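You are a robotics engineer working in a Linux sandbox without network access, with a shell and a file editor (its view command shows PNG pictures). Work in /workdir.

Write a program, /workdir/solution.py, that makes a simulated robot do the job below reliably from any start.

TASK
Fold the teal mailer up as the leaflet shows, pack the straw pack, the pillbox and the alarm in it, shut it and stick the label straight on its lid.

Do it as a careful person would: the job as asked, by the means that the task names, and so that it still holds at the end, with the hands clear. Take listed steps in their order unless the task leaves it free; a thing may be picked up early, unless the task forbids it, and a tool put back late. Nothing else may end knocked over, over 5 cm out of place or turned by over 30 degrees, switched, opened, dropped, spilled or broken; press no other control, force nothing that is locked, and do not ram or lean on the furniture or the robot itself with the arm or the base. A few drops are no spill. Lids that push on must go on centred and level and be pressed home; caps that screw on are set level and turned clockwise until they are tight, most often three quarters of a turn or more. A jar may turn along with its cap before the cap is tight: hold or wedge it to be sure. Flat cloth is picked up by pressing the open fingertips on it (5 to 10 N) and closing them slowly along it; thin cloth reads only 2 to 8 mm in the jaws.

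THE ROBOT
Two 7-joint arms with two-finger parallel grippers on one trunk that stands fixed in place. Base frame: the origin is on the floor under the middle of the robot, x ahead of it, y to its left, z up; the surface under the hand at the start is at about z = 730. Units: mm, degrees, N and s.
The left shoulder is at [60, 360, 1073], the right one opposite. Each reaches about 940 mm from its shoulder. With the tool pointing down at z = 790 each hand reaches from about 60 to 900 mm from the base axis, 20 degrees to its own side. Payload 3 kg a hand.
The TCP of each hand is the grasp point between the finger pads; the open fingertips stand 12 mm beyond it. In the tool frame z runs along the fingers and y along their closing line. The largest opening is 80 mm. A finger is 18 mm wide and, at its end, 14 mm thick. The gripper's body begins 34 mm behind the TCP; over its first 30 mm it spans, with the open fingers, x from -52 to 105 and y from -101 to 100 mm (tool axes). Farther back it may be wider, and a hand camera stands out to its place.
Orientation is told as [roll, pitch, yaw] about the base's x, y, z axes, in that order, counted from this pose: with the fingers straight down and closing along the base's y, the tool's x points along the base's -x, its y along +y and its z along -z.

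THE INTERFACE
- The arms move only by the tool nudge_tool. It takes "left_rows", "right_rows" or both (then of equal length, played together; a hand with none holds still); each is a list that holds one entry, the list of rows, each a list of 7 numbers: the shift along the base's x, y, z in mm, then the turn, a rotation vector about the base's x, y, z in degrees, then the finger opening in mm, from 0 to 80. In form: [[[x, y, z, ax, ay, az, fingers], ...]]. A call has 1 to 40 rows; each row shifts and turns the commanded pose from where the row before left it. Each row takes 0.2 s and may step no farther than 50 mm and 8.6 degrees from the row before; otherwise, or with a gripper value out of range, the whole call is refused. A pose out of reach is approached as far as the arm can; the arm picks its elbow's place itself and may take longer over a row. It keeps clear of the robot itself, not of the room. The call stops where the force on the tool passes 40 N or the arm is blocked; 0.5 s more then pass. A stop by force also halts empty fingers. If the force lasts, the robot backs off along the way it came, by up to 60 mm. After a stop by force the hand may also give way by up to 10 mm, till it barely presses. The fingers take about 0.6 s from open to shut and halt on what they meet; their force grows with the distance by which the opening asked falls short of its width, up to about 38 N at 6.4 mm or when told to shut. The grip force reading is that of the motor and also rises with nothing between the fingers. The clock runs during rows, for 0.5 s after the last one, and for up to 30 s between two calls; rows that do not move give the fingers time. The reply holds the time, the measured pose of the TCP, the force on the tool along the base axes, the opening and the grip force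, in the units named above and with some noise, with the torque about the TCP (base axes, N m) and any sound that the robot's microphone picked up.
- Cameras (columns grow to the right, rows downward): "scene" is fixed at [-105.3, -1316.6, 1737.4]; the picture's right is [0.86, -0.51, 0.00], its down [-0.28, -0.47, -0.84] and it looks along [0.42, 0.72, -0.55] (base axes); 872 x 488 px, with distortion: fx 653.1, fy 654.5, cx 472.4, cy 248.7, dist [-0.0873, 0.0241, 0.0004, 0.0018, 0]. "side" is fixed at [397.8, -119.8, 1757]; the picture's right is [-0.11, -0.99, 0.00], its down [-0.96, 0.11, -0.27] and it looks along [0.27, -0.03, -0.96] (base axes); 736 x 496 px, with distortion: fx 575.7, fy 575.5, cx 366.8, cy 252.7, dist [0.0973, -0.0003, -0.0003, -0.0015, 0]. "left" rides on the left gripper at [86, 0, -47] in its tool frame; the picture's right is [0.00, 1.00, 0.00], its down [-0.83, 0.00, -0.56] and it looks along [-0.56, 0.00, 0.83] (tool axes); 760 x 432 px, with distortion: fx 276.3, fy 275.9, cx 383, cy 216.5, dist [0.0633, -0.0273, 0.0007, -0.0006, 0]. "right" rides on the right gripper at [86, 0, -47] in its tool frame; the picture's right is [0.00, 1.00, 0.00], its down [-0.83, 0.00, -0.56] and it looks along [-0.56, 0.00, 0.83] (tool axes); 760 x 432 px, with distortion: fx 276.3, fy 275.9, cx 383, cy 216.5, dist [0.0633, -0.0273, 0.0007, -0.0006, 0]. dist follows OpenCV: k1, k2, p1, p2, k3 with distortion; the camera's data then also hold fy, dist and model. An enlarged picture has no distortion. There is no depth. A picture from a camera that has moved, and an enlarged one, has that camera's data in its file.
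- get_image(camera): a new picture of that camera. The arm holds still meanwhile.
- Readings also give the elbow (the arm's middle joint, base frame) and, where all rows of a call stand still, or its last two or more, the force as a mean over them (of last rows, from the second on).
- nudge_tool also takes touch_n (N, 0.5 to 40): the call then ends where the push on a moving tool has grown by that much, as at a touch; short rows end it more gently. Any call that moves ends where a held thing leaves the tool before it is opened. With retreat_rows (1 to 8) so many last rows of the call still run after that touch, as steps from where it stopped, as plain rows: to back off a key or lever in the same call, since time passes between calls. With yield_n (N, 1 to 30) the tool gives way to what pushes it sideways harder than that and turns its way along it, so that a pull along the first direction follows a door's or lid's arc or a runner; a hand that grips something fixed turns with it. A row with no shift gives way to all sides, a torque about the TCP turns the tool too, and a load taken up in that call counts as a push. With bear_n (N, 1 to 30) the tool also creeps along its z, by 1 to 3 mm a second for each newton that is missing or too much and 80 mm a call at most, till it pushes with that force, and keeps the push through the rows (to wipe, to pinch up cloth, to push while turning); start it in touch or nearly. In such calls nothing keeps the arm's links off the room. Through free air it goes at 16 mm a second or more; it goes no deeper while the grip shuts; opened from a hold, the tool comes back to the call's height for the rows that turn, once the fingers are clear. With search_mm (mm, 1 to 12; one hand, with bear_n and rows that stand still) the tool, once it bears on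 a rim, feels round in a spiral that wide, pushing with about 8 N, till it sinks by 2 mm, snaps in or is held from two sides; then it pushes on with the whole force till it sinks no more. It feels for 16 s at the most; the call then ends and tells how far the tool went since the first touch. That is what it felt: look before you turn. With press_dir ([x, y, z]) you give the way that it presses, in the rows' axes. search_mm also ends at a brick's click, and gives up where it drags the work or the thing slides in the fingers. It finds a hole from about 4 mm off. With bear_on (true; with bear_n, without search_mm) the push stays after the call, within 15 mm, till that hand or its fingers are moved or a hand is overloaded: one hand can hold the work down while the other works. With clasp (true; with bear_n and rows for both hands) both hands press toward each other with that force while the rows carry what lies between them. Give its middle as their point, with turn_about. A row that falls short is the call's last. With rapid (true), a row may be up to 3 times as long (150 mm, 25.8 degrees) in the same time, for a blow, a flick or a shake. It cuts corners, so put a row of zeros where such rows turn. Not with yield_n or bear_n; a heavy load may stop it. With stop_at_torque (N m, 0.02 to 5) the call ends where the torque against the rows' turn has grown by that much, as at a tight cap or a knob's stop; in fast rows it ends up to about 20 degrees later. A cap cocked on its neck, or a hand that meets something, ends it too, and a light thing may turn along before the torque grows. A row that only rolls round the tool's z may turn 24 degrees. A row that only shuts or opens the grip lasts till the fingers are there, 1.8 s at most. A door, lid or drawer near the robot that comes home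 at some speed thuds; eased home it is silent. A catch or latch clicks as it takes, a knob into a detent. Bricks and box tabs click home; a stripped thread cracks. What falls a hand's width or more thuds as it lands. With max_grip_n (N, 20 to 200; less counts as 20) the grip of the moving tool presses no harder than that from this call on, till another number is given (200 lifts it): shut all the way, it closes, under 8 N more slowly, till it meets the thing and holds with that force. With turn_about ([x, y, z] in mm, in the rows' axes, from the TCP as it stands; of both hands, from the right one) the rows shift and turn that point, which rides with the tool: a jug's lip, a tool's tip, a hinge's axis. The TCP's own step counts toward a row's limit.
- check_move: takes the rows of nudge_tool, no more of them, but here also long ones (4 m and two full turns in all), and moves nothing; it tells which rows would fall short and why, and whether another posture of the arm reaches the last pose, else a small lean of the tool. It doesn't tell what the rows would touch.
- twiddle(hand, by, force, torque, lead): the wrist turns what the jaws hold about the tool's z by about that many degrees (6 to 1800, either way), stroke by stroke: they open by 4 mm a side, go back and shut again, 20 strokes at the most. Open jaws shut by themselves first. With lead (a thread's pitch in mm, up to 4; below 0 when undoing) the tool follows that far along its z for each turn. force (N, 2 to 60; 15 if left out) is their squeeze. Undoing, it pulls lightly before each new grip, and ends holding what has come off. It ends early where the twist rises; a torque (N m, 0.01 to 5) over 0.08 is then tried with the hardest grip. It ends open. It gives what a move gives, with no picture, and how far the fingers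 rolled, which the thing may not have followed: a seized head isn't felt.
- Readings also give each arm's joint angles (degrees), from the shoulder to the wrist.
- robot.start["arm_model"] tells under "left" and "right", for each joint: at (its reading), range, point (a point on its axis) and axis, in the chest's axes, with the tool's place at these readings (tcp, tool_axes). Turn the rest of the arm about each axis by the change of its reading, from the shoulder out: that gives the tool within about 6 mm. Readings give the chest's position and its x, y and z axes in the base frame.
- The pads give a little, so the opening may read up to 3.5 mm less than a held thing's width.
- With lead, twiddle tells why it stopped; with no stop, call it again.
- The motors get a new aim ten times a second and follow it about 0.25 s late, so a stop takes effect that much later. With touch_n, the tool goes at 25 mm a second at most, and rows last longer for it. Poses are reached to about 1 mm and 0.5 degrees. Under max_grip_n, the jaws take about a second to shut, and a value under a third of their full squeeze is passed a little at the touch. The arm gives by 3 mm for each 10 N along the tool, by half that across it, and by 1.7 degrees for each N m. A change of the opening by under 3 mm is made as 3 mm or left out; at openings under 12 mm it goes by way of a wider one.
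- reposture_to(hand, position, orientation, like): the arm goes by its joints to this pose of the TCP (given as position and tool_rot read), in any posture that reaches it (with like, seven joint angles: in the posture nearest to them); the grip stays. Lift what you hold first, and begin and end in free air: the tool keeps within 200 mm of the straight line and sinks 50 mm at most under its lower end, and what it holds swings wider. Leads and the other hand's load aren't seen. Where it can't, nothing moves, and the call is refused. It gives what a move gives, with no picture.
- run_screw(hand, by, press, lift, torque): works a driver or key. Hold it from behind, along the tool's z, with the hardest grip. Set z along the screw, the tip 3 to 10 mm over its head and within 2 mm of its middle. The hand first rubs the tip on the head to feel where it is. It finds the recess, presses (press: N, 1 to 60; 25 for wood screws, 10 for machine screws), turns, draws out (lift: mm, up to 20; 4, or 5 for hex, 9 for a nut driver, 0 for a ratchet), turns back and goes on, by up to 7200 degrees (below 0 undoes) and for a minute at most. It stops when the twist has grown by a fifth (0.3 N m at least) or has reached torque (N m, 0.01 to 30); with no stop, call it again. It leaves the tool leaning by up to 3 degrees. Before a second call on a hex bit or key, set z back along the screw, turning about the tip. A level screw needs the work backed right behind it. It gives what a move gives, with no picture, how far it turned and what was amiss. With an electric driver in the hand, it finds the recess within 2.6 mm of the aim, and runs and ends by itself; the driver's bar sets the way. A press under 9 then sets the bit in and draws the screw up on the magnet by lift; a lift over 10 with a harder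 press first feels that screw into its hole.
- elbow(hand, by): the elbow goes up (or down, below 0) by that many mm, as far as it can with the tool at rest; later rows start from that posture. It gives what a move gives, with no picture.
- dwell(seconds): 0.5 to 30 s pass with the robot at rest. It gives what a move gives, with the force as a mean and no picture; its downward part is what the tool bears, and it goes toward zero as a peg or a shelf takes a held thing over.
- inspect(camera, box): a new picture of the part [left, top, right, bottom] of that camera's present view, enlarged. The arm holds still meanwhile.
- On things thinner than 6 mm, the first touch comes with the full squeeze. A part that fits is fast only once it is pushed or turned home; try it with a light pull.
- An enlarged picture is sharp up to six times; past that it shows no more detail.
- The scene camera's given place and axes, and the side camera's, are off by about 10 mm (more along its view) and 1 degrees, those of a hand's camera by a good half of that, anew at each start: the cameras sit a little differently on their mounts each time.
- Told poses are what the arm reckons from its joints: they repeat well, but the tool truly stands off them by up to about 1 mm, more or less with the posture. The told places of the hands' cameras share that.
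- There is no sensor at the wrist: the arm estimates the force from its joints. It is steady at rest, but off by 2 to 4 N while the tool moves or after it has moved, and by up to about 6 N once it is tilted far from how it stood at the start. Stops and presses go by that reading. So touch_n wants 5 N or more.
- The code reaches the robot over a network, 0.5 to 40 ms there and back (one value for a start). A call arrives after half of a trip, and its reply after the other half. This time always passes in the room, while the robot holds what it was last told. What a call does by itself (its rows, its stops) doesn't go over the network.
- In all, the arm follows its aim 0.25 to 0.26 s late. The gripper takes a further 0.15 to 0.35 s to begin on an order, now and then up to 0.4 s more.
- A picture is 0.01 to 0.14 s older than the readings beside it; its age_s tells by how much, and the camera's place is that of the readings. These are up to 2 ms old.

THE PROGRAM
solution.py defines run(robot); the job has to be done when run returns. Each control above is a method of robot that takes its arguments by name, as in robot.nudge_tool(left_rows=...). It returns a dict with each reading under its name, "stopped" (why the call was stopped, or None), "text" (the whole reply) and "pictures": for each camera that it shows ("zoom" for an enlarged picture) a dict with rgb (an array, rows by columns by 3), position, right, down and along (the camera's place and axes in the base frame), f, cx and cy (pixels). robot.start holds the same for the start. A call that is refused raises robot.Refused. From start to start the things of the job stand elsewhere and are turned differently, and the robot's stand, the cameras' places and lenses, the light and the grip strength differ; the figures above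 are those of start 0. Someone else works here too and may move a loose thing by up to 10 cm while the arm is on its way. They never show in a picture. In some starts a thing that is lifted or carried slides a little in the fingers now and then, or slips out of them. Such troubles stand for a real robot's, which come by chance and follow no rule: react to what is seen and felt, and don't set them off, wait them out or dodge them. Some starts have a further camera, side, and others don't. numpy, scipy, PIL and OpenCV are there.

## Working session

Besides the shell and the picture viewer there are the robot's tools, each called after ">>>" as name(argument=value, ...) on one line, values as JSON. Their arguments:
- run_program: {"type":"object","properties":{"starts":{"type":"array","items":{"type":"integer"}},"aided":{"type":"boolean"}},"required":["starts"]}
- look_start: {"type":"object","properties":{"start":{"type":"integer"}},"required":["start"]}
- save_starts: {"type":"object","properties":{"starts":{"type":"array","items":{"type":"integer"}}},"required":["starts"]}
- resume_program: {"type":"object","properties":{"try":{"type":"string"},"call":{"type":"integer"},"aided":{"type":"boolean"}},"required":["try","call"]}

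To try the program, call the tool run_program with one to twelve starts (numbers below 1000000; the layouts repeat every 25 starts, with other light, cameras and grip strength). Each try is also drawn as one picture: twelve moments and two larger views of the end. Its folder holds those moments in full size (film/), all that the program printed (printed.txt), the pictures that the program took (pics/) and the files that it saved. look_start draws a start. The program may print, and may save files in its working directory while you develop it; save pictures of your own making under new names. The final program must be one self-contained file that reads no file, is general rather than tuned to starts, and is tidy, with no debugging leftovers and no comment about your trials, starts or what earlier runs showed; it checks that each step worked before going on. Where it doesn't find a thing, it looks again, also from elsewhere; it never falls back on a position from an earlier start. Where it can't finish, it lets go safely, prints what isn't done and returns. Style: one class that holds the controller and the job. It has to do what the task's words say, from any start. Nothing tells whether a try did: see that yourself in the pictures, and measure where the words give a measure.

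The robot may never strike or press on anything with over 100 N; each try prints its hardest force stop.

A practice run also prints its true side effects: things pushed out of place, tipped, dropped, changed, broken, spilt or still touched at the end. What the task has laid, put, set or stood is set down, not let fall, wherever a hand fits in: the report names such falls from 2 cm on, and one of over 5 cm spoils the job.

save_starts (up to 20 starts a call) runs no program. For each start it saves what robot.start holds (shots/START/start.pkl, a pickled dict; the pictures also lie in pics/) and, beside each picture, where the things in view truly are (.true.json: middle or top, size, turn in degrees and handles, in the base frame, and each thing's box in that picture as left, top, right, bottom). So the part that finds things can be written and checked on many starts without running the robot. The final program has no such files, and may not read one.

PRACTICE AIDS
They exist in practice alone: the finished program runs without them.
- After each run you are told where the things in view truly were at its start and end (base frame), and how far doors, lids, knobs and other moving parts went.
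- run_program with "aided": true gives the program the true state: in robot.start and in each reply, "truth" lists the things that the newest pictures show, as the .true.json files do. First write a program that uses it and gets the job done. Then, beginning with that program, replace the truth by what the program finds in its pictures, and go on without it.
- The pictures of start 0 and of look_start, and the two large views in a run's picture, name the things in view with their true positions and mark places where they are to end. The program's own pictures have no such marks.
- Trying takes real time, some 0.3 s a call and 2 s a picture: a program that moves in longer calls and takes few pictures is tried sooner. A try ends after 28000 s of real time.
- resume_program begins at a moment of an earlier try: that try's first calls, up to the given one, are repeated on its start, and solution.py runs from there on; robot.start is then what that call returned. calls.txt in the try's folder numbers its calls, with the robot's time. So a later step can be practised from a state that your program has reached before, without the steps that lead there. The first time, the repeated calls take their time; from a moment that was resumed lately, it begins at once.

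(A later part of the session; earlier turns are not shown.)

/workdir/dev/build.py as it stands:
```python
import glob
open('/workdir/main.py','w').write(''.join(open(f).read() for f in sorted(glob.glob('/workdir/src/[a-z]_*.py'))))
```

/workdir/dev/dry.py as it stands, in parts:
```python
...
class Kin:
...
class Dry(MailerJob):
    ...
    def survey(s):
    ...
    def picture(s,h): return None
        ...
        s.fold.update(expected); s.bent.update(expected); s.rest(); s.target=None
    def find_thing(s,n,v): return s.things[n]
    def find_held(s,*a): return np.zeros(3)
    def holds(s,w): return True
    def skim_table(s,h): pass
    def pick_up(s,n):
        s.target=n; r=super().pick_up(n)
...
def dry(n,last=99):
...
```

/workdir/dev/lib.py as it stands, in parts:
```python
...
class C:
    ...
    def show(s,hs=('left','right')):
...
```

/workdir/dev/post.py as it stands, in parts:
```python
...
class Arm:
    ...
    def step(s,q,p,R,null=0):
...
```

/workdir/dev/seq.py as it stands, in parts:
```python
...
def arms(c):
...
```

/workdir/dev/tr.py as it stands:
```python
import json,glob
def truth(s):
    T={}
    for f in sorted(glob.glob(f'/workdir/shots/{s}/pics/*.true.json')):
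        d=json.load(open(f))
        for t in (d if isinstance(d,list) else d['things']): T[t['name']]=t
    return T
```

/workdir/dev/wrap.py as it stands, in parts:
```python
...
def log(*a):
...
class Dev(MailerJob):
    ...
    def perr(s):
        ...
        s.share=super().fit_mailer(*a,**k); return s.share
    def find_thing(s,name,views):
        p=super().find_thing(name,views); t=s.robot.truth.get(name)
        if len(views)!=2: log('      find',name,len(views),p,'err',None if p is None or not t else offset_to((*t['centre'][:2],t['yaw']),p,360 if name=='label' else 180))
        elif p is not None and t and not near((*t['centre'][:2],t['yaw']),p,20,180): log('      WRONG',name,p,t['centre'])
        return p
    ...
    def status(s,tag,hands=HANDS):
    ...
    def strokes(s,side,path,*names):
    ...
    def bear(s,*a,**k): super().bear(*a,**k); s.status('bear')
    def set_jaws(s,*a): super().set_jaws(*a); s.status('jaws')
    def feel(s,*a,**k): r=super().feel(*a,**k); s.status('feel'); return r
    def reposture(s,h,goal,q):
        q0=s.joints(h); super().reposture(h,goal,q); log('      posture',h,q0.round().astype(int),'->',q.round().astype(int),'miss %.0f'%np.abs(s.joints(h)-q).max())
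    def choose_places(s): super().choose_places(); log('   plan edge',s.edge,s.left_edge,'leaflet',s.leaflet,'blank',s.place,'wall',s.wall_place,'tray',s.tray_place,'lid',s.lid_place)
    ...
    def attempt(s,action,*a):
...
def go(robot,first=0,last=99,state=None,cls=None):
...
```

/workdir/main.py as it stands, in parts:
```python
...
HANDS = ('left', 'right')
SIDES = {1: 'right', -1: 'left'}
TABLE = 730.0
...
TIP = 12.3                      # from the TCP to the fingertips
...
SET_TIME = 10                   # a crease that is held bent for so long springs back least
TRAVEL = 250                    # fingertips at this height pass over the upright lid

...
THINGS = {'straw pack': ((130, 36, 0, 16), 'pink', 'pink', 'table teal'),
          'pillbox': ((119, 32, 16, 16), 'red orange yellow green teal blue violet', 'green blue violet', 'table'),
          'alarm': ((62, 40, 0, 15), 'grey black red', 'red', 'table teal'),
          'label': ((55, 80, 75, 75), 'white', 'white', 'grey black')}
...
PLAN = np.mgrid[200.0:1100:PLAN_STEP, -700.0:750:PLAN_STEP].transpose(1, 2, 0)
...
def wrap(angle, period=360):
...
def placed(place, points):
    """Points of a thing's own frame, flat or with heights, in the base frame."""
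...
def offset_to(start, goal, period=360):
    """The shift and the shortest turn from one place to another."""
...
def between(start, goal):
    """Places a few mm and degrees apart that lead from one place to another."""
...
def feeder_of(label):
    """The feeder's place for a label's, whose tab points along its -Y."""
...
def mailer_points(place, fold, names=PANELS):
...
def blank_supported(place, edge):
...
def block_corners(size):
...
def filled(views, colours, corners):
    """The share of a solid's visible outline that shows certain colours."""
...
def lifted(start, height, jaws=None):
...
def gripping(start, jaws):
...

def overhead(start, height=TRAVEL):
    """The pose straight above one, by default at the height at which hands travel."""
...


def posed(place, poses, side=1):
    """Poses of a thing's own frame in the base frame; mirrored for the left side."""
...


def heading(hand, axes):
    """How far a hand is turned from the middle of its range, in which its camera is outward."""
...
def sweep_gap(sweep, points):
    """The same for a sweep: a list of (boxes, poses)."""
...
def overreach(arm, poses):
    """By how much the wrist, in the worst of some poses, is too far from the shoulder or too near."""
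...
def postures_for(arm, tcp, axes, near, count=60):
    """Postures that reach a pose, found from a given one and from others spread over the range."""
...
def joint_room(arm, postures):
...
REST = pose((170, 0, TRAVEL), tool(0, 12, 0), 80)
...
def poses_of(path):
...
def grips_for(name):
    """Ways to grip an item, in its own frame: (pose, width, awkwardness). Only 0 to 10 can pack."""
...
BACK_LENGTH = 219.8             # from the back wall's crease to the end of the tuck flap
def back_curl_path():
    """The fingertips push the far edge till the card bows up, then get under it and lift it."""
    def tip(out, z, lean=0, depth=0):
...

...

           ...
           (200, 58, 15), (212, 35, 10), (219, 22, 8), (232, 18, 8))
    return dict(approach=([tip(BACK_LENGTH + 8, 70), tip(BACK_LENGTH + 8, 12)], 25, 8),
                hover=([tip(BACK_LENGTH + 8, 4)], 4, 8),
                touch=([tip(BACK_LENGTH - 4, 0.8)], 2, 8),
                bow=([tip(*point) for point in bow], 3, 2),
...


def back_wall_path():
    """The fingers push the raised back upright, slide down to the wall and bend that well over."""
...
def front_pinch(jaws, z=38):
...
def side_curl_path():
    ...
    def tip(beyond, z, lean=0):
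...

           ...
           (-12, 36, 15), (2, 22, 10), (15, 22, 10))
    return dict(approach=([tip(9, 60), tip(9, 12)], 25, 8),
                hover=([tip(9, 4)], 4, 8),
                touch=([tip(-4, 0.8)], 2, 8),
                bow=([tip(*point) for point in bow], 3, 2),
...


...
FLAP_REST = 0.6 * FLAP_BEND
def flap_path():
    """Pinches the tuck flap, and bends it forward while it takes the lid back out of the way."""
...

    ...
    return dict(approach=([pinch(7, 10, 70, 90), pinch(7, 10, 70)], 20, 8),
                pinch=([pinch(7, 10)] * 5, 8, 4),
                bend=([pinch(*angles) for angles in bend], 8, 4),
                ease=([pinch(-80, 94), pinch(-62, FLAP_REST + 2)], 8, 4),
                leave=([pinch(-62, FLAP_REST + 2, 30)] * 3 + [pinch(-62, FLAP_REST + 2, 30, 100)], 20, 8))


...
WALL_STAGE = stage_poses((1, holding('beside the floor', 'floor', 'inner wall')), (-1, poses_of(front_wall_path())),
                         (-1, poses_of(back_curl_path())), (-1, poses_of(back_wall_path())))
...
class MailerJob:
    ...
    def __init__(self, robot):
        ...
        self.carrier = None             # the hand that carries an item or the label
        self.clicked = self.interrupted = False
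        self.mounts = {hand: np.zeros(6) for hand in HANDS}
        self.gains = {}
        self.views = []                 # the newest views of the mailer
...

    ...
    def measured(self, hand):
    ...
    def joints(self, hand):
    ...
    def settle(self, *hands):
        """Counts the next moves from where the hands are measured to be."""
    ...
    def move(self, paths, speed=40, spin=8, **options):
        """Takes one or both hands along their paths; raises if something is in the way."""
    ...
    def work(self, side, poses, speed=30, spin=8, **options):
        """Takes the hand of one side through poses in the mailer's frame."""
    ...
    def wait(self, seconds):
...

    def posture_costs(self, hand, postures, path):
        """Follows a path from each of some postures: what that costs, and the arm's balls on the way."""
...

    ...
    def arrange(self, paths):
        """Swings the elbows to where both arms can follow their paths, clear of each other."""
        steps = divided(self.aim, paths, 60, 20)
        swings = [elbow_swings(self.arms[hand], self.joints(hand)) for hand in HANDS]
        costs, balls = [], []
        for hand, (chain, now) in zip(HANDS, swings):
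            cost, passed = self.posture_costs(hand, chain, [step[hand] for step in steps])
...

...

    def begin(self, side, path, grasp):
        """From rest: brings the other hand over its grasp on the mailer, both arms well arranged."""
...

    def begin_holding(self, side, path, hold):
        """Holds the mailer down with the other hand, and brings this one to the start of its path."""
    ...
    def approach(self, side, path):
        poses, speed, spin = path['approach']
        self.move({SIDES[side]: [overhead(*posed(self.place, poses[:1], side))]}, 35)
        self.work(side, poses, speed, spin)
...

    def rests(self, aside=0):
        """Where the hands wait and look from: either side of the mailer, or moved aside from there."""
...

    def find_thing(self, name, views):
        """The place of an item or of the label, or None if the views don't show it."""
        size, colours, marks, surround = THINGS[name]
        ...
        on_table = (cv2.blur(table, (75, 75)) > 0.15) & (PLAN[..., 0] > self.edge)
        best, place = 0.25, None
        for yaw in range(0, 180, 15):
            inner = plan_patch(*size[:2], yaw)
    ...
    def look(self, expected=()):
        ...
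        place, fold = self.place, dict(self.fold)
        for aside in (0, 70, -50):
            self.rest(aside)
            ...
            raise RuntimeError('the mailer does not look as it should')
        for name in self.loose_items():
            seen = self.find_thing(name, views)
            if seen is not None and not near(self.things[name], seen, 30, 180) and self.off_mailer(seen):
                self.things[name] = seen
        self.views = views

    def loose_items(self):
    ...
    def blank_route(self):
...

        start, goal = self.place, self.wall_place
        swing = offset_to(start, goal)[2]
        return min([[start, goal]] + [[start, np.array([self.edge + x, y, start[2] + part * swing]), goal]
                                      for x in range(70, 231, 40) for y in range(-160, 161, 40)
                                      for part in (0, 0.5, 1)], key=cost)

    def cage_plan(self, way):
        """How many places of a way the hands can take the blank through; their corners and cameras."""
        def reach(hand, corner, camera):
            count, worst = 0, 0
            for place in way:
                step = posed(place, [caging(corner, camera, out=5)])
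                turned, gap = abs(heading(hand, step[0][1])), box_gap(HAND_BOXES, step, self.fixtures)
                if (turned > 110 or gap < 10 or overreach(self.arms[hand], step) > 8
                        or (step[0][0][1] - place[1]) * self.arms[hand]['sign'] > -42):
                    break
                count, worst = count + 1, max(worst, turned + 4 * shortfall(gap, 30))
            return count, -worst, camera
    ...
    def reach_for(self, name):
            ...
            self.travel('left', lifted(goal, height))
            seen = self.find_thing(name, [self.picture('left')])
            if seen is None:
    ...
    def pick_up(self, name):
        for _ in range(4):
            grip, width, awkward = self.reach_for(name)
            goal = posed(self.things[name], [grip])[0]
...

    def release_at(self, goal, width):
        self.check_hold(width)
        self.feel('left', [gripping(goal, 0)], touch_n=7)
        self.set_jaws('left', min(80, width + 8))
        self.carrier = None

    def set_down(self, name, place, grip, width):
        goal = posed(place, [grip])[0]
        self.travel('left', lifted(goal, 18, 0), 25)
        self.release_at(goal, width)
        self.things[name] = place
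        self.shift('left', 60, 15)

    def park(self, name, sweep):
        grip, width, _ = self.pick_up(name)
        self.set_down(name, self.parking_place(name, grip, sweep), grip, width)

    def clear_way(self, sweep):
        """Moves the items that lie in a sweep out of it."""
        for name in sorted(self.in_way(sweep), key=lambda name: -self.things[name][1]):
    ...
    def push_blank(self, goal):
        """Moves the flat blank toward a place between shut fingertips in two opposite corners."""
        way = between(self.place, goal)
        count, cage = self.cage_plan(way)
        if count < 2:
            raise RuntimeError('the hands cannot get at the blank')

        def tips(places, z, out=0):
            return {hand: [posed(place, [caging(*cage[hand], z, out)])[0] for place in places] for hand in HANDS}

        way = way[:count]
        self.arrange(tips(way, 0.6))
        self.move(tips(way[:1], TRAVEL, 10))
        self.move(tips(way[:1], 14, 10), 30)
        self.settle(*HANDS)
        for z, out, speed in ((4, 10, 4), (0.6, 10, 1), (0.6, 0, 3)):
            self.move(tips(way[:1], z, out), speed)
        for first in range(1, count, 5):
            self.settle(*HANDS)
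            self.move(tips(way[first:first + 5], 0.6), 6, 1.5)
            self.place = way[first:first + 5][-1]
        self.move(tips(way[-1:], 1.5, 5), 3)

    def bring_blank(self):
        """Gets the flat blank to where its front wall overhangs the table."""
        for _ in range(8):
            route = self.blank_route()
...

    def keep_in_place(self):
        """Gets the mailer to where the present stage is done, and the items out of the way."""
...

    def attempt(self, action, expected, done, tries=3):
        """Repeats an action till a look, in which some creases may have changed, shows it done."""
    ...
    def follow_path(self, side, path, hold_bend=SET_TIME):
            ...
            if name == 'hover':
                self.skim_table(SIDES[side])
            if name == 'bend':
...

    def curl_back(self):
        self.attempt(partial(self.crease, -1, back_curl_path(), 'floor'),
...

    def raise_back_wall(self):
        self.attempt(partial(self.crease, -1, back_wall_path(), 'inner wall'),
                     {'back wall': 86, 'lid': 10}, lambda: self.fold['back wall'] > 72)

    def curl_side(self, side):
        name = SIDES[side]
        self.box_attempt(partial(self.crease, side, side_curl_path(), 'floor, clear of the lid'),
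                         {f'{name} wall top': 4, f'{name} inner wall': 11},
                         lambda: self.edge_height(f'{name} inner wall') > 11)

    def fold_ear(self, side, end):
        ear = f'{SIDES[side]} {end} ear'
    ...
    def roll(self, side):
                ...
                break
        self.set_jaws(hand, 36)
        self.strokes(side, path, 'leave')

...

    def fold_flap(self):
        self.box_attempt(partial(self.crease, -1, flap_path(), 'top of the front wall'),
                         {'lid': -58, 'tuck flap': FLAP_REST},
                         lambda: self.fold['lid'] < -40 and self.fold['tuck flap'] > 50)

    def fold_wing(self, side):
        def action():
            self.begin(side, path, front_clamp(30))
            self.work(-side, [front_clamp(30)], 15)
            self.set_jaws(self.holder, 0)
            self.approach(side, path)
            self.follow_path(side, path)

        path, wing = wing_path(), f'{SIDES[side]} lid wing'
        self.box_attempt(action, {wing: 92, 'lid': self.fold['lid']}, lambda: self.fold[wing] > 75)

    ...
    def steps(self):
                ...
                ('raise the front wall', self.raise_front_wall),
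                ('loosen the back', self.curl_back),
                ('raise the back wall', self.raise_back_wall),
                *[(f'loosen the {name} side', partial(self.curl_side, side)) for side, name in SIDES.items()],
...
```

```bash
cd /workdir; for s in 5 7 8; do echo == $s; sed -n '/STEP 1/,/STEP 3/p' runs/063_start$s/log.txt | grep -v "posture\|WRONG\|jaws c[0-9]* \[\|approach\|leave\|touch c" | cut -c1-150 | head -24; done
```

```text
== 5
STEP 1 make room call 13 t 12.5
   plan edge 380.0 636.0 leaflet [858.   4. -91.] blank [ 581.3   80.6 -105.4] wall [450.  60. -70.] tray [540  80 -90] lid [480   0 -90]
   look c18 t33 [ 581.3   80.2 -105.3] err [-0.3  1.6 -0.2] share 0.97  cpu 1
      find straw pack 1 [877.8 336.5 165.2] err [-1.2 -1.5  0.2]
      find straw pack 1 [878.2 336.2 165.5] err [-0.8 -1.8  0.5]
      feel c24 l[-324  219    7] e[ 1  0 -1] F[ 0 -3 -1] g54/0 [-0.3  1.6 -0.2]   
      jaws c25 l[-324  219    8] e[1 0 0] F[ 0 -2 -1] g35/30 [-0.3  1.6 -0.2]   
      feel c26 l[-325  219   19] e[ 1  0 -1] F[ 1 -1 -2] g35/30 [-0.3  1.6 -0.2]   
   park straw pack [878.2 336.2 165.5] -> [700. 536. 270.]
      STOP call 28 stopped in row 4 (left hand): the force on the tool changed by as much as was asked; the commanded pose now lies on the row's line
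      feel c28 l[-471   -5   20] e[0 0 0] F[ 0  0 -1] g35/30 [-0.2  1.3 -0.2]   
      jaws c29 l[-470   -5   21] e[1 0 1] F[ 1 -1  0] g45/0 [-0.2  1.3 -0.2]   
   look c34 t62 [ 581.3   79.8 -105.3] err [-0.6  1.6 -0.2] share 0.99  cpu 1
STEP 2 raise the front wall call 34 t 62.4
   push [ 581.3   79.8 -105.3] -> [450.  60. -70.]
      pushed c43 l[-153   73    1] e[0 0 0] F[ 1 -2 -1] g0/24 r[152 -73   2] e[-1  0  0] F[1 1 0] g0/24 [-0.1  7.5  1.4]   
      jaws c44 l[-153   73    1] e[0 0 0] F[ 1 -2 -1] g25/0 r[152 -73   2] e[-1  0  0] F[1 1 0] g0/23 [1.5 2.7 3.4]   
      jaws c46 r[152 -73   2] e[-1  0  0] F[0 1 1] g25/0 [1.5 2.6 3.5]   
   look c50 t94 [451.3  60.1 -66.4] err [ 1.2  1.4 -0.2] share 0.98  cpu 1
      bear c58 r F[ 1 -7 24] [ 1.   2.1 -0.7]   
      lift c62 l[-57 -38  54] e[ 1 -1  1] F[ 1 -4  1] g30/1 r F[ 2  0 26] [ 0.   7.9 -1.8] fw 81 GAP 17 
      bend c63 l[-58   5  31] e[ 0 -2  3] F[-4 -5  9] g30/2 r F[ 1  2 23] [-0.1  8.  -1.8] rfe -8 lfe -8 fw 139 GAP 19 
   look c71 t151 [456.9  63.5 -67.8] err [ 1.3  0.7 -0.1] share 0.97 *fw 83/83 cpu 1
STEP 3 loosen the back call 71 t 151.3
== 7
STEP 1 make room call 20 t 18.6
   plan edge 332.0 532.0 leaflet [834. -52. -97.] blank [450.9 -75.7 -94. ] wall [402.  20. -80.] tray [540   0 -90] lid [480   0 -90]
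   look c25 t39 [451.3 -76.  -94. ] err [-1.   0.1  0. ] share 1.00  cpu 1
      find alarm 1 [521.2 286.    2.2] err [-3.8  2.   3.2]
      find alarm 1 [519. 288.   3.] err [-6.  4.  4.]
      feel c31 l[-367   42    8] e[1 0 0] F[0 1 0] g58/0 [-1.   0.1  0. ]   
      jaws c32 l[-367   41    8] e[ 1 -1  0] F[-1  1 -1] g39/31 [-1.   0.1  0. ]   
      feel c33 l[-367   42   19] e[ 1  0 -1] F[ 0  0 -1] g39/31 [-1.   0.1  0. ]   
   park alarm [519. 288.   3.] -> [442. 357. 270.]
      STOP call 35 stopped in row 5 (left hand): the force on the tool changed by as much as was asked; the commanded pose now lies on the row's line
      feel c35 l[-431  -39    8] e[0 0 0] F[-1  1  0] g39/30 [-1.   0.1  0. ]   
      jaws c36 l[-431  -39    8] e[0 0 0] F[-1  1  0] g48/0 [-1.   0.1  0. ]   
   look c41 t68 [450.9 -75.5 -93.9] err [-0.6  0.6 -0. ] share 1.00  cpu 1
      find straw pack 1 [592.  168.5  80. ] err [-1.  -4.5  1. ]
      find straw pack 1 [592.5 170.   79. ] err [-0.5 -3.   0. ]
      feel c47 l[-254  124    9] e[1 0 0] F[-1  0 -1] g54/0 [-0.4  0.7 -0.1]   
      jaws c48 l[-254  124    8] e[1 0 0] F[-1  0 -1] g34/31 [-0.4  0.7 -0.1]   
      feel c49 l[-254  124   21] e[1 0 0] F[ 0  0 -2] g34/31 [-0.4  0.7 -0.1]   
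   park straw pack [592.5 170.   79. ] -> [622. 382.  90.]
      feel c51 l[-467  139    9] e[ 1 -1  1] F[-1  1 -1] g34/31 [-0.6  0.7 -0.3]   
      jaws c52 l[-467  139    9] e[1 0 1] F[-1  1 -1] g44/0 [-0.6  0.7 -0.3]   
   look c57 t94 [450.8 -75.9 -94. ] err [-0.9  0.6 -0. ] share 1.00  cpu 1
STEP 2 raise the front wall call 57 t 94.4
   push [450.8 -75.9 -94. ] -> [402.  20. -80.]
== 8
STEP 1 make room call 13 t 12.7
   plan edge 428.0 536.0 leaflet [918.  12. -88.] blank [ 585.1  -21.8 -127.3] wall [508.   0. -50.] tray [543.   0. -90.] lid [503.  60. -90.]
   look c18 t34 [ 584.9  -21.7 -127.3] err [-0.2 -0.   0.4] share 1.00  cpu 1
      find pillbox 1 [680. 228. 171.] err [2. 0. 0.]
      find pillbox 1 [678.5 228.  171. ] err [0.5 0.  0. ]
      feel c24 l[-257  -77    7] e[-2  0 -1] F[0 0 1] g50/0 [-0.4 -0.1  0.3]   
      jaws c25 l[-257  -77    7] e[-2  0 -1] F[ 0 -1  1] g31/37 [-0.4 -0.1  0.3]   
      feel c26 l[-256  -77   20] e[-1  0  0] F[ 0 -1  0] g31/37 [-0.4 -0.1  0.3]   
   park pillbox [678.5 228.  171. ] -> [598. 436.  90.]
      feel c28 l[-373 -267    8] e[-1  0  0] F[ 0 -1 -1] g31/37 [-0.5 -0.2  0.4]   
      jaws c29 l[-373 -267    8] e[-1  0  0] F[ 0 -1 -1] g40/0 [-0.5 -0.2  0.4]   
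   look c34 t63 [ 584.8  -22.3 -127.3] err [-0.7 -0.3  0.4] share 0.90  cpu 1
STEP 2 raise the front wall call 34 t 62.8
   push [ 584.8  -22.3 -127.3] -> [508.   0. -50.]
      pushed c46 l[-153   73    1] e[ 0 -1  0] F[ 1  1 -1] g0/28 r[153 -73   2] e[0 0 0] F[ 2 -1  1] g0/29 [ 1.8  0.5 -0.5]   
      jaws c47 l[-153   73    1] e[0 0 0] F[1 1 0] g25/0 r[153 -73   2] e[0 0 0] F[3 0 0] g0/30 [ 2.7 -3.6  0.8]   
      jaws c49 r[153 -73   2] e[0 0 0] F[ 2  0 -1] g25/0 [2.9 3.3 1.5]   
   look c53 t98 [512.2  -0.5 -48.5] err [-0.1 -0.2  0.2] share 0.99  cpu 1
      bear c61 r F[ 4 -8 24] [-0.2  0.7  0.3]   
      lift c65 l[-59 -39  53] e[-1 -2  0] F[ 0 -4  1] g31/1 r F[ 1  0 25] [-0.5  6.2 -1.2] fw 82 GAP 18 
      bend c66 l[-59   5  32] e[-1 -2  4] F[-2 -3 11] g31/2 r F[ 1  1 24] [-0.7  6.2 -1.1] rfe -11 lfe -11 fw 141 GAP 19 
   look c74 t157 [516.    3.4 -49.7] err [-0.1  0.6  0.2] share 0.79 *fw 85/84 rfe 0/-4 lfe 0/-4 cpu 1
STEP 3 loosen the back call 74 t 156.9
```

```bash
cd /workdir/dev; export OMP_NUM_THREADS=1 OPENBLAS_NUM_THREADS=1; cat > t_wall.py <<'E'
from dry import *
for n in map(int,sys.argv[1:]):
    j=Dry(Kin(n)); j.n=n; j.robot.job=j; j.robot.check=lambda:0; j.survey(); j.choose_places()
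    print(n,'feeder',feeder_of(j.things['label']),'leaflet',j.leaflet,'blank',j.place,'wall',j.wall_place)
    R=[]
    for x in range(40,111,10):
      for y in range(-180,161,20):
        for yaw in range(-130,-49,10):
            p=np.array([j.edge+x,y,yaw])
            if not(28<=j.overhang(p)<=75 and blank_supported(p,j.edge)): continue
            re=[overreach(j.arms[h],posed(p,WALL_STAGE[s],s)) for s,h in SIDES.items()]
            g=[sweep_gap([sw],j.fixtures) for sw in j.wall_sweep(p)]
            R.append((3*max(0,max(re)+10)+3*max(0,40-min(g)),p,re,g,j.overhang(p)))
    for r in sorted(R,key=lambda r:r[0])[:5]: print('  %.0f'%r[0],r[1],'reach r,l',np.array(r[2]),'gap r,l,blank,slide',np.array(r[3]),'over %.0f'%r[4])
E
python t_wall.py 16 23 6 17 & python t_trace.py 24 2 3 | grep -B1 -A1 "arms" | cut -c1-200 | head -8 > /tmp/b.txt; wait; cat /tmp/b.txt
```

```text
16 feeder [ 505. -323. -119.] leaflet (788, 104, -108) blank [387.  33. -81.] wall [364  40 -50]
  0 [344  40 -50] reach r,l [-145.  -25.] gap r,l,blank,slide [ 42. 108.  79.  79.] over 57
  0 [354  40 -50] reach r,l [-150.  -30.] gap r,l,blank,slide [ 45. 101.  72.  72.] over 47
  0 [354  60 -50] reach r,l [-166.  -14.] gap r,l,blank,slide [ 58. 106.  88.  88.] over 47
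  0 [364  40 -50] reach r,l [-156.  -36.] gap r,l,blank,slide [49. 95. 66. 66.] over 37
  0 [364  60 -50] reach r,l [-171.  -19.] gap r,l,blank,slide [ 64. 100.  81.  81.] over 37
23 feeder [ 522. -364.  -64.] leaflet (770, -20, -85) blank [439. -27. -69.] wall [364  20 -60]
  0 [334  20 -70] reach r,l [-64. -13.] gap r,l,blank,slide [ 53.  56. 124. 125.] over 71
  0 [334  20 -60] reach r,l [-99. -24.] gap r,l,blank,slide [ 54.  66. 118. 125.] over 71
  0 [334  20 -50] reach r,l [-124.  -38.] gap r,l,blank,slide [ 53.  79. 116. 116.] over 67
  0 [334  40 -50] reach r,l [-139.  -20.] gap r,l,blank,slide [ 68.  78. 123. 125.] over 67
  0 [344  20 -70] reach r,l [-72. -17.] gap r,l,blank,slide [ 49.  47. 116. 125.] over 61
6 feeder [ 662. -338.  -68.] leaflet (745, -10, -72) blank [420. -37. -94.] wall [ 354 -140  -70]
  0 [ 334 -140  -70] reach r,l [-14. -48.] gap r,l,blank,slide [79. 57. 85. 69.] over 71
  0 [ 334 -140  -60] reach r,l [ -15. -102.] gap r,l,blank,slide [50. 55. 78. 58.] over 71
  0 [ 334 -140  -50] reach r,l [ -17. -159.] gap r,l,blank,slide [49. 61. 61. 61.] over 67
  0 [ 334 -120  -70] reach r,l [-26. -58.] gap r,l,blank,slide [72. 52. 84. 73.] over 71
  0 [ 334 -120  -60] reach r,l [ -27. -110.] gap r,l,blank,slide [67. 49. 71. 65.] over 71
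17 feeder [ 566. -518. -121.] leaflet (790, -60, -82) blank [ 469. -168. -135.] wall [364 -60 -80]
  0 [ 334 -140  -70] reach r,l [-14. -48.] gap r,l,blank,slide [ 60.  79. 127. 127.] over 71
  0 [ 334 -140  -60] reach r,l [ -16. -102.] gap r,l,blank,slide [ 55.  84. 138. 138.] over 71
  0 [ 334 -140  -50] reach r,l [ -17. -159.] gap r,l,blank,slide [ 55.  95. 137. 137.] over 67
  0 [ 334 -120  -70] reach r,l [-26. -58.] gap r,l,blank,slide [ 70.  76. 146. 146.] over 71
  0 [ 334 -120  -60] reach r,l [ -27. -110.] gap r,l,blank,slide [ 72.  81. 144. 154.] over 71
nudg press/bear                 r[537. -13.  15.][-118.  -49.  152.  102.   30.   53. -193.] 
nudg begin_holding/approach     l[356.  65. 262.][128. -56. -70. 145. -69.  83.  38.] arms -17
nudg begin_holding/approach     l[356.  65.  32.][ 151.  -59. -112.  144. -100.   67.   54.] arms -20
nudg follow_path/strokes        l[368.  72.  18.][ 151.  -60. -115.  142. -102.   66.   53.] arms 20
nudg follow_path/strokes        l[402.  91.  65.][ 136.  -61. -107.  142.  -88.   60.   35.] arms -31
nudg follow_path/strokes        l[440. 113.  40.][ 136.  -63. -112.  138.  -91.   59.   30.] arms -40
nudg follow_path/strokes        l[389.  84. 114.][133. -59. -98. 145. -81.  63.  34.] arms -38
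nudg rest/rise                  l[389.  84. 262.][122. -58. -73. 142. -62.  77.  26.] arms -29
```

```bash
cd /workdir; export OMP_NUM_THREADS=1 OPENBLAS_NUM_THREADS=1; cat > dev/ed.py <<'E'
"""edit helper: with ed('e_move') as f: f.rep(a,b); f.span(start,end,new)"""
class ed:
    def __init__(s,n): s.p=f'/workdir/src/{n}.py' if '/' not in n else n; s.s=open(s.p).read()
    def __enter__(s): return s
    def __exit__(s,t,*a):
        if t is None: open(s.p,'w').write(s.s)
    def rep(s,a,b,n=1):
        assert s.s.count(a)==n,(s.s.count(a),a); s.s=s.s.replace(a,b)
    def span(s,a,b,new):
        assert s.s.count(a)==1,(s.s.count(a),a); i=s.s.index(a); j=s.s.index(b,i+1) if b else len(s.s); s.s=s.s[:i]+new+s.s[j:]
E
cd dev; python - <<'E'
from ed import ed
with ed('e_move') as f:
    f.rep("        self.clicked = self.interrupted = False\n","        self.pinching = set()           # the hands that have card between their fingers\n        self.clicked = self.interrupted = False\n")
    f.span("    def skim_table","    def posture_costs",'''    def touch_table(self, *hands):
        """Sets fingertips lightly on the table, and counts their heights from it as it is felt."""
        self.move({hand: [tip_at(self.aim[hand], -2.6)] for hand in hands}, 1)
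        for hand in hands:
            felt = self.measured(hand)[0][2] - TABLE - TIP
            if felt > 1.7:
                raise RuntimeError('the fingertips came down on something')
            self.felt[hand] = felt
            self.aim[hand] = lifted(self.aim[hand], -felt)

    def trim_heights(self):
        """Makes up for most of what the hands are measured to stand over or under their aims."""
        for hand in HANDS:
            error = self.measured(hand)[0][2] - self.felt[hand] - self.aim[hand][0][2]
            self.aim[hand] = lifted(self.aim[hand], 0.6 * error)

''')
    f.rep("        self.mounts = {hand: np.zeros(6) for hand in HANDS}\n","        self.felt = {}                  # the height that each hand reads when it touches the table\n        self.mounts = {hand: np.zeros(6) for hand in HANDS}\n")
    f.rep('''        """Swings the elbows to where both arms can follow their paths, clear of each other."""
''','''        """Swings the elbows to where both arms can follow their paths, clear of each other."""
        if not self.carrier:
            self.move({hand: [(np.maximum(tcp, [ELBOW_ROOM, -np.inf, 0]), axes, jaws)]
                       for hand, (tcp, axes, jaws) in self.aim.items()})
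''')
    f.span("    def begin(self","    def begin_holding",'''    def over(self, start):
        """The pose straight above one, in which the hand is clear of all of the mailer."""
        return overhead(start, TRAVEL if self.fold['back wall'] > 5 else 110)

    def begin(self, side, path, grasp):
        """From rest: brings the other hand over its grasp on the mailer, both arms well arranged."""
        worker, self.holder = SIDES[side], SIDES[-side]
        poses = posed(self.place, poses_of(path), side)
        poses = [self.over(poses[0]), *poses, self.over(poses[-1]), self.rests()[worker]]
        grasp, = posed(self.place, [grasp], -side)
        self.arrange({worker: [self.rests()[worker]] * 2 + poses,
                      self.holder: [self.over(grasp)] + [grasp] * (len(poses) + 1)})
        self.move({worker: [self.rests()[worker]] * 2, self.holder: [self.over(grasp), lifted(grasp, 90)]}, 35)

''')
    f.rep("[overhead(*posed(self.place, poses[:1], side))]","[self.over(*posed(self.place, poses[:1], side))]")
    f.span("    def rests(self","",'''    def rests(self, aside=0, place=None):
        """Where the hands wait and look from: either side of the mailer, or moved aside from there."""
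        x, y, yaw = self.place if place is None else place
        station = (np.clip(x, 420, 650) + aside, y, np.clip(wrap(yaw + 90), -25, 25) - 90)
        return {hand: posed(station, [lifted(REST, abs(aside))], side)[0] for side, hand in SIDES.items()}

    def pinch(self, hand):
        self.pinching.add(hand)
        self.set_jaws(hand, 0)

    def unpinch(self, hand):
        if hand in self.pinching:
            self.set_jaws(hand, 30)
            self.pinching.remove(hand)

    def rise(self):
        """Takes both hands straight up, the one that holds the mailer last, and lets go of that."""
        for hand in sorted(HANDS, key=lambda hand: hand == self.holder):
            self.unpinch(hand)
            if self.over(self.aim[hand])[0][2] > self.aim[hand][0][2] + 20:
                self.move({hand: [self.over(self.aim[hand])]}, 30)
            if self.holder not in (None, hand):
                self.move({hand: [self.rests()[hand]]})
        self.holder = None

    def rest(self, aside=0):
        self.rise()
        self.move({hand: [gripping(rest, 0 if hand == self.carrier else 80)]
                   for hand, rest in self.rests(aside).items()})
        self.settle(*HANDS)
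''')
with ed('a_head') as f:
    f.rep("TRAVEL = 250 ","ELBOW_ROOM = 570.0              # with the hands so far ahead the elbows swing freely\nTRAVEL = 250 ")
with ed('b_arm') as f:
    f.span("def overhead","def posed",'''def tip_at(start, height):
    """A pose moved up or down, so that upright fingertips would be at a height over the table."""
    return lifted(start, TABLE + height + TIP - start[0][2])


def overhead(start, height=TRAVEL):
    return max(start, tip_at(start, height), key=lambda step: step[0][2])


''')
with ed('c_paths') as f:
    f.rep('''approach=([tip(BACK_LENGTH + 8, 70), tip(BACK_LENGTH + 8, 12)], 25, 8),
                hover=([tip(BACK_LENGTH + 8, 4)], 4, 8),
                touch=([tip(BACK_LENGTH - 4, 0.8)], 2, 8),''','''approach=([tip(BACK_LENGTH + 6, 70), tip(BACK_LENGTH + 6, 12)], 25, 8),
                hover=([tip(BACK_LENGTH + 6, 3)], 3, 8),
                touch=([tip(BACK_LENGTH + 6, -0.6), tip(BACK_LENGTH - 4.5, -0.6)], 1.1, 8),''')
    f.rep('''approach=([tip(9, 60), tip(9, 12)], 25, 8),
                hover=([tip(9, 4)], 4, 8),
                touch=([tip(-4, 0.8)], 2, 8),''','''approach=([tip(6, 60), tip(6, 12)], 25, 8),
                hover=([tip(6, 3)], 3, 8),
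                touch=([tip(6, 1), tip(0.5, 0.7), tip(-1, -0.6), tip(-4.5, -0.6)], 1.1, 8),''')
    f.rep('''                pinch=([pinch(7, 10)] * 5, 8, 4),
''','')
    f.rep("leave=([pinch(-62, FLAP_REST + 2, 30)] * 3 + [pinch(-62, FLAP_REST + 2, 30, 100)], 20, 8))","leave=([pinch(-62, FLAP_REST + 2, 30, 100)], 20, 8))")
with ed('f_see') as f:
    f.rep("for aside in (0, 70, -50):","for aside in (0, 70, -40):")
    f.span("        for name in self.loose_items():\n            seen","        self.views = views",'''        for name in self.loose_items():
            if filled(views, 'table', placed(self.things[name], block_corners(THINGS[name][0]))) > 0.6:
                seen = self.find_thing(name, views, self.things[name])
                if seen is not None and self.off_mailer(seen):
                    self.things[name] = seen
''')
    f.rep('''    def find_thing(self, name, views):
        """The place of an item or of the label, or None if the views don't show it."""''','''    def find_thing(self, name, views, about=None):
        """The place of an item or of the label, anywhere or about a place; None if it doesn't show."""''')
    f.rep('''        best, place = 0.25, None
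''','''        if about is not None:
            on_table &= np.linalg.norm(PLAN - about[:2], axis=-1) < 130
        best, place = 0.25, None
''')
with ed('g_plan') as f:
    f.span("        start, goal = self.place, self.wall_place","    def cage_plan",'''        start, goal = self.place, self.wall_place
        swing = offset_to(start, goal)[2]
        routes = [[start, goal]] + [[start, np.array([self.edge + x, y, start[2] + part * swing]), goal]
                                    for x in range(70, 231, 40) for y in range(-160, 161, 40) for part in (0, 0.5, 1)]
        routes.sort(key=cost)
        return next((route for route in routes[:60] if all(map(self.can_push, route, route[1:]))), routes[0])

    def can_push(self, start, goal):
        way = between(start, goal)
        while len(way) > 1:
            count, _ = self.cage_plan(way)
            if count < min(4, len(way)):
                return False
            way = way[count - 1:]
        return True

''')
with ed('h_job') as f:
    f.rep("seen = self.find_thing(name, [self.picture('left')])","seen = self.find_thing(name, [self.picture('left')], self.things[name])")
    f.span("    def release_at","    def park(",'''    def release_at(self, goal, width):
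        self.check_hold(width)
        self.feel('left', [gripping(goal, 0)], touch_n=7)
        self.set_jaws('left', min(80, width + 8))
        self.carrier = None

    def set_down(self, name, place, grip, width):
        """Sets an item down at a place, or where it lay before if something is in the way there."""
        for spot in (place, self.things[name]):
            goal = posed(spot, [grip])[0]
            self.travel('left', lifted(goal, 32, 0), 25)
            self.check_hold(width)
            if not self.feel('left', [lifted(goal, 7, 0)], touch_n=7):
                break
        self.release_at(goal, width)
        self.things[name] = spot
        self.shift('left', 60, 15)

''')
    f.span("        way = way[:count]\n        self.arrange(tips","    def bring_blank",'''        way = way[:count]
        self.arrange(tips(way, 0))
        self.move(tips(way[:1], 110, 10))
        self.move(tips(way[:1], 16, 10), 30)
        self.move(tips(way[:1], 3, 10), 3)
        self.touch_table(*HANDS)
        self.move(tips(way[:1], 1.7, 10), 2)
        self.trim_heights()
        self.move(tips(way[:1], 1.3), 2, touch_n=15)
        for first in range(1, count, 5):
            self.trim_heights()
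            self.move(tips(way[first:first + 5], 1.3), 5, 1.5, touch_n=15)
            self.place = way[first:first + 5][-1]
        self.move(tips(way[-1:], 2.5, 5), 3)

''')
    f.span("        way = between(self.place, goal)\n        paths = {'right'","    def keep_in_place",'''        way = between(self.place, goal)
        grips = {side: [posed(place, [front_pinch(0)], side)[0] for place in way] for side in SIDES}
        side = min(SIDES, key=lambda side: overreach(self.arms[SIDES[side]], grips[side] + [lifted(grips[side][0], 80)]))
        hand, other = SIDES[side], SIDES[-side]
        aside = self.rests(place=(goal[0], -side * max(-side * place[1] + 40 for place in way), -90))[other]
        self.arrange({hand: [overhead(grips[side][0])] + grips[side], other: [aside] * (len(way) + 1)})
        self.move({hand: posed(self.place, [front_pinch(30, TRAVEL), front_pinch(30, 90)], side), other: [aside] * 2}, 30)
        self.work(side, [front_pinch(30)], 15)
        self.pinch(hand)
        self.move({hand: grips[side]}, 13, 3.1)
        self.place = way[-1]
        self.unpinch(hand)
        self.work(side, [front_pinch(30, 90)], 15)

''')
    f.rep("self.skim_table(SIDES[side])","self.touch_table(SIDES[side])")
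    f.span("    def curl_back","    def curl_side",'''    def raise_back_wall(self):
        def action():
            if self.fold['back wall'] < 40:
                self.crease(-1, back_curl_path(), 'floor')
                self.fold.update({'back wall': 15, 'lid': 10, 'tuck flap': 10})
                self.rest()
            self.crease(-1, back_wall_path(), 'inner wall')

        self.attempt(action, {'back wall': 86, 'lid': 10, 'tuck flap': 10}, lambda: self.fold['back wall'] > 72)

''')
    f.rep("                ('loosen the back', self.curl_back),\n","")
    f.rep("    def attempt(self, action, expected, done, tries=3):","    def attempt(self, action, expected, done, tries=4):")
    f.rep('''        for _ in range(4):
            self.feel(hand, posed(self.place, path['pinch'][0], side))''','''        self.pinching.add(hand)
        for _ in range(4):
            self.feel(hand, posed(self.place, path['pinch'][0], side))''')
    f.rep("        self.set_jaws(hand, 36)\n","        self.unpinch(hand)\n")
    f.span("    def fold_flap","    def fold_wing",'''    def fold_flap(self):
        def action():
            self.begin_holding(-1, path, 'top of the front wall')
            self.pinch('left')
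            self.strokes(-1, path, 'bend')
            self.wait(SET_TIME)
            self.strokes(-1, path, 'ease')
            self.unpinch('left')
            self.strokes(-1, path, 'leave')

        path = flap_path()
        self.box_attempt(action, {'lid': -58, 'tuck flap': FLAP_REST},
                         lambda: self.fold['lid'] < -40 and self.fold['tuck flap'] > 50)

''')
    f.rep("            self.set_jaws(self.holder, 0)\n","            self.pinch(self.holder)\n")
with ed('/workdir/dev/dry.py') as f:
    f.rep("def find_thing(s,n,v)","def find_thing(s,n,v,about=None)")
    f.rep("    def skim_table(s,h): pass\n","    def touch_table(s,*h): s.felt={k:0 for k in HANDS}\n")
with ed('/workdir/dev/wrap.py') as f:
    f.rep("    def find_thing(s,name,views):\n        p=super().find_thing(name,views)","    def touch_table(s,*h): super().touch_table(*h); log('      felt',{k:round(s.felt[k],1) for k in h},[s.reading[k+'_wrist_force'][2] for k in h])\n    def trim_heights(s): log('      z',np.array([s.measured(h)[0][2]-TABLE-TIP-s.felt[h] for h in HANDS]),s.perr()); super().trim_heights()\n    def find_thing(s,name,views,about=None):\n        p=super().find_thing(name,views,about)")
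    f.rep("p,20,180): log","p,20,181): log")
    f.rep("    def set_jaws(s,*a): super().set_jaws(*a); s.status('jaws')\n","    def pinch(s,*a): super().pinch(*a); s.status('pinch')\n")
    f.rep("log('      posture',h,q0.round().astype(int),'->',q.round().astype(int),'miss %.0f'%np.abs(s.joints(h)-q).max())","m=np.abs(s.joints(h)-q).max(); m>15 and log('      posture',h,q0.round().astype(int),'->',q.round().astype(int),'miss %.0f'%m)")
E
python build.py; (python dry.py 22:6 24:6 6:6 2:3 0:6 > /tmp/a.txt 2>&1 &) ; python dry.py 16:6 23:6 17 9:6 > /tmp/b.txt 2>&1; sleep 25; cat /tmp/a.txt /tmp/b.txt | grep -v "Interrupted\|label on: fix r 1[12] |\|flap: link l 1. |" | cut -c1-200
```

```text
22 edge 430 wall [510 -80 -50] tray [545 -40 -90] lid [505  60 -90] t 456 real 36
   1 make room:  | park straw [690 334 270]; park pillb [600 334  90]; park alarm [780 259  90]
   2 raise the front wall: arms 12 | push [ 580. -120.  165.]; push [ 569. -113.  189.]; push [510. -80. 310.]
24 edge 384 wall [464  60 -60] tray [540   0 -90] lid [480   0 -90] t 398 real 36
   1 make room:  | park straw [794 350   0]; park alarm [614 350   0]; park pillb [794 125  90]
   2 raise the front wall:  | push [464.  60. -60.]
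6 edge 284 wall [ 354 -140  -70] tray [540 140 -90] lid [480   0 -90] t 400 real 44
   1 make room:  | park straw [664 485   0]; grip alarm 45; park alarm [424 485 180]
   2 raise the front wall:  | push [ 354. -140.  -70.]
2 edge 428 wall [508 -40 -50] tray [543  20 -90] lid [503  60 -90] t 184 real 34
   1 make room: room l -31 | park straw [688 386  90]; park pillb [778 311 270]; grip alarm 48; park alarm [598 386 270]
   2 raise the front wall: arms 16, room l -29 | push [508. -40. -50.]
0 edge 428 wall [508 -60 -50] tray [543 -60 -90] lid [503  60 -90] t 386 real 26
   1 make room:  | park straw [628 336 270]; park pillb [748 336   0]
   2 raise the front wall: arms 13 | push [508. -60. -50.]
16 edge 284 wall [364  40 -50] tray [560 160 -90] lid [500  60 -90] t 415 real 51
   1 make room: reach l -11 | park straw [394 534 270]; park pillb [634 534  90]; park alarm [724 259  90]
   2 raise the front wall: arms -43, room l 4, reach l -41 | push [366.  39. -53.]
   3 raise the back wall: reach l -26 | 
   4 loosen the right side: arms -77, hands -12, link r -20 | 
23 edge 284 wall [364  20 -60] tray [560 160 -90] lid [480   0 -90] t 402 real 47
   1 make room: reach l -16 | park straw [424 510   0]; park pillb [724 435  90]; park alarm [634 510   0]
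   2 raise the front wall: reach l -26 | push [364.  20. -60.]
   3 raise the back wall: reach l -19 | 
17 edge 284 wall [364 -60 -80] tray [540  20 -90] lid [480   0 -90] t 1145 real 57
   1 make room:  | park straw [664 380   0]; park alarm [424 355   0]
   2 raise the front wall:  | push [364. -60. -80.]
   20 stick the label on: reach r -58, fix r 12 | 
9 edge 334 wall [394   0 -80] tray [560 160 -90] lid [480   0 -90] t 384 real 25
   1 make room:  | park alarm [714 485  90]; park straw [744 260  90]
   2 raise the front wall: room l 3, reach l -33 | push [394.   0. -80.]
```

```bash
cd /workdir/dev; export OMP_NUM_THREADS=1 OPENBLAS_NUM_THREADS=1; python - <<'E'
from ed import ed
with ed('e_move') as f:
    f.rep('''        x, y, yaw = self.place if place is None else place
        station = (np.clip(x, 420, 650) + aside, y, np.clip(wrap(yaw + 90), -25, 25) - 90)
''','''        x, y, _ = self.place if place is None else place
        station = (np.clip(x, 440, 650) + aside, y, -90)
''')
E
python build.py; (python t_trace.py 16 2 5 | grep -B1 "arms\|room\|reach\|link" | cut -c1-200 | head -30 > /tmp/a.txt) & (python t_trace.py 9 2 3 | grep -B1 "arms\|room\|reach" | cut -c1-200 | head -8;  python t_trace.py 2 1 2 | tail -12 | cut -c1-150) > /tmp/b.txt; wait; cat /tmp/a.txt; echo; cat /tmp/b.txt
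```

```text
nudg bring_blank/push_blank     l[331. 199.  14.][-10.  25.  22. 156. -84.   9.  42.] r[ 401. -120.   14.][-104.  -31.  150.  144.   61.   17. -137.] 
nudg bring_blank/push_blank     l[332. 206.  15.][-11.  24.  22. 157. -84.   9.  41.] r[ 400. -127.   15.][-104.  -31.  150.  145.   61.   17. -138.] reach l -7
nudg rest/rise                  l[332. 206. 122.][-23. -17.  64. 169.  41.  24. -51.] room l 2, reach l -38
nudg rest/rise                  r[ 400. -127.  122.][ -75.  -10.  114.  153.   24.   24. -110.] room l 5, reach l -37
nudg bring_blank/rest           l[440. 212. 262.][-18. -23.  37. 152.  34.  49. -97.] r[ 440. -133.  262.][-34. -28.  61. 146.  46.  53. -95.] reach l -24
--
nudg pinch/set_jaws             r[344. -28.  50.][ -7.  32.  45. 144. -76.  22. -22.] 
nudg keep_in_place/slide        r[501. 120.  50.][ 11.  52.  41. 102. -57.  43.  -7.] link r -21
--
nudg keep_in_place/slide        r[496. 120. 102.][  8.  46.  45. 105. -53.  47.  -9.] 
nudg rest/rise                  r[496. 120. 262.][ -1.  33.  58. 104. -39.  59. -18.] arms -77, hands -12
nudg keep_in_place/rest         l[560. 333. 262.][  -2.   -2.    2.  134.   16.   49. -101.] r[560. -13. 262.][-32.  32.  70. 116. -27.  48. -39.] arms -9

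nudg bring_blank/push_blank     l[295. 138.  15.][  2.  25.  23. 156. -81.  10.  25.] r[ 493. -138.   15.][ 32.  30.  -3. 137.   7.  14. -78.] 
nudg rest/rise                  l[295. 138. 122.][-12. -15.  66. 168.  38.  23. -63.] room l 3, reach l -32
nudg rest/rise                  r[ 493. -138.  122.][ 34.  13.  -7. 140.   3.  27. -75.] reach l -26
nudg bring_blank/rest           l[440. 173. 262.][-15. -21.  39. 150.  34.  48. -91.] r[ 440. -173.  262.][ 32. -17.  -8. 151.  13.  42. -76.] reach l -17
nudg reach_for/travel           l[850.  32.  57.][ -13.  111.   99.   50.  -85.   46. -221.] room l -12
nudg park/pick_up               l[850.  32.  39.][ -11.  113.   99.   47.  -84.   45. -223.] room l -14
nudg pick_up/feel               l[850.  32.  17.][  -8.  114.  100.   42.  -82.   44. -227.] room l -18
nudg pick_up/set_jaws           l[850.  32.  17.][  -8.  114.  100.   42.  -82.   44. -227.] room l -18
nudg pick_up/feel               l[850.  32.  29.][ -10.  113.  100.   45.  -83.   44. -225.] room l -17
nudg set_down/travel            l[598. 359.  49.][ -58.  115.   87.  120. -142.  136.  -44.] room l -16
nudg set_down/feel              l[598. 359.  24.][ -58.  115.   85.  118. -144.  134.  -44.] room l -16
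nudg release_at/feel            l[598. 359.  17.][ -58.  116.   84.  118. -144.  133.  -43.] room l -17
nudg release_at/set_jaws        l[598. 359.  17.][ -58.  116.   84.  118. -144.  133.  -43.] room l -17
nudg set_down/shift             l[598. 359.  77.][ -57.  114.   90.  121. -141.  138.  -45.] room l -16
nudg rest/rise                  l[598. 359. 122.][ -56.  112.   95.  122. -138.  143.  -46.] room l -14
nudg rest                       l[550.  44. 262.][ -20.  130.  133.  117. -114.  128.  -19.] r[ 550. -302.  262.][  9.  -3.  -5. 136.  16.  48. -97.] 
```

```bash
cd /workdir/dev; export OMP_NUM_THREADS=1 OPENBLAS_NUM_THREADS=1; python - <<'E'
from ed import ed
with ed('e_move') as f:
    f.rep("        return overhead(start, TRAVEL if self.fold['back wall'] > 5 else 110)\n","        return overhead(start, max(60, mailer_points(self.place, self.fold)[:, 2].max() - TABLE + 32))\n")
with ed('h_job') as f:
    f.rep("-side * max(-side * place[1] + 40 for place in way)","side * max(side * place[1] + 40 for place in way)")
    f.rep("self.move(tips(way[:1], 110, 10))\n        self.move(tips(way[:1], 16, 10), 30)","self.move(tips(way[:1], 80, 10))\n        self.move(tips(way[:1], 16, 10), 25)")
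    f.rep("self.fold.update({'back wall': 15, 'lid': 10, 'tuck flap': 10})","self.fold.update({'back wall': 18, 'lid': 25, 'tuck flap': 15})")
E
python build.py; python - <<'E'
from dry import *
j=Dry(Kin(2)); j.n=2; j.robot.job=j; j.robot.check=lambda:0; j.survey(); print(j.things['alarm'])
for h in HANDS:
  for g,w,aw in grips_for('alarm'):
    P=posed(j.things['alarm'],[g])
    if overreach(j.arms[h],P)<11:
        Q=postures_for(j.arms[h],*P[0][:2],j.joints(h),200); r=joint_room(j.arms[h],Q) if len(Q) else [0]
        print(h,w,aw,round(overreach(j.arms[h],P)),round(heading(h,P[0][1])),len(Q),len(Q) and Q[np.argmax(r)],round(max(r)))
E
```

```text
[861.   8. 115.]
left 40 44.0 11 -155 64 [ 14.  91.  22.  28.  24.  36. 107.] 8
left 40 36.5 10 -155 60 [ 21.  90.  -4.  25.  36.  46. 115.] 4
left 40 48.5 -1 -155 86 [17. 81.  6. 44. 51. 34. 94.] 18
right 62 57.0 9 125 85 [  24.   87.    2.   34.   -2.   27. -180.] 12
right 62 69.0 -2 125 79 [  25.   84.   -0.   48.    2.    5. -182.] 15
```

```bash
cd /workdir/dev; export OMP_NUM_THREADS=1 OPENBLAS_NUM_THREADS=1; python - <<'E'
from ed import ed
with ed('e_move') as f:
    f.rep('''    def rests(self''','''    def prepare(self, hand, goal):
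        """Gets an arm ready to travel to a pose: by its elbow, or by all joints if the wrist is far round."""
        path = [overhead(goal), goal]
        if max(abs(heading(hand, axes)) for _, axes, _ in (self.aim[hand], goal)) > 125:
            self.move({hand: [overhead(self.aim[hand])]}, 25)
            self.jump(hand, path)
        elif not self.carrier:
            self.arrange({other: path if other == hand else [self.aim[other]] * 2 for other in HANDS})

    def rests(self''')
    f.span("    def arrange_one","    def jump","")
with ed('h_job') as f:
    f.rep("self.arrange_one('left', [overhead(goal), goal])","self.prepare('left', goal)")
    f.rep("            self.travel('left', lifted(goal, 32, 0), 25)\n","            self.prepare('left', goal)\n            self.travel('left', lifted(goal, 32, 0), 25)\n")
E
python build.py; cat > ../solution.py <<'E'
import sys; sys.path.insert(0,'/workdir/dev')
from wrap import *
def run(robot): go(robot)
E
python dry.py 2:3 & python dry.py 7 ; wait; (nohup python dry.py 0 1 3 4 5 6 8 9 10 11 12 13 14 15 16 17 18 19 20 21 22 23 24 > /tmp/dry_all.txt 2>&1 &)
```

```text
2 edge 428 wall [508 -40 -50] tray [543  20 -90] lid [503  60 -90] t 166 real 23
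   1 make room:  | park straw [688 386  90]; park pillb [778 311 270]; grip alarm 48; park alarm [598 386 270]
   2 raise the front wall: arms 15 | push [508. -40. -50.]
7 edge 334 wall [414 -60 -70] tray [540   0 -90] lid [480   0 -90] t 1089 real 45
   1 make room:  | park alarm [444 350 270]; park straw [594 400 270]
   2 raise the front wall: reach r -17 | push [414. -60. -70.]
   20 stick the label on: fix r 12 | 
```

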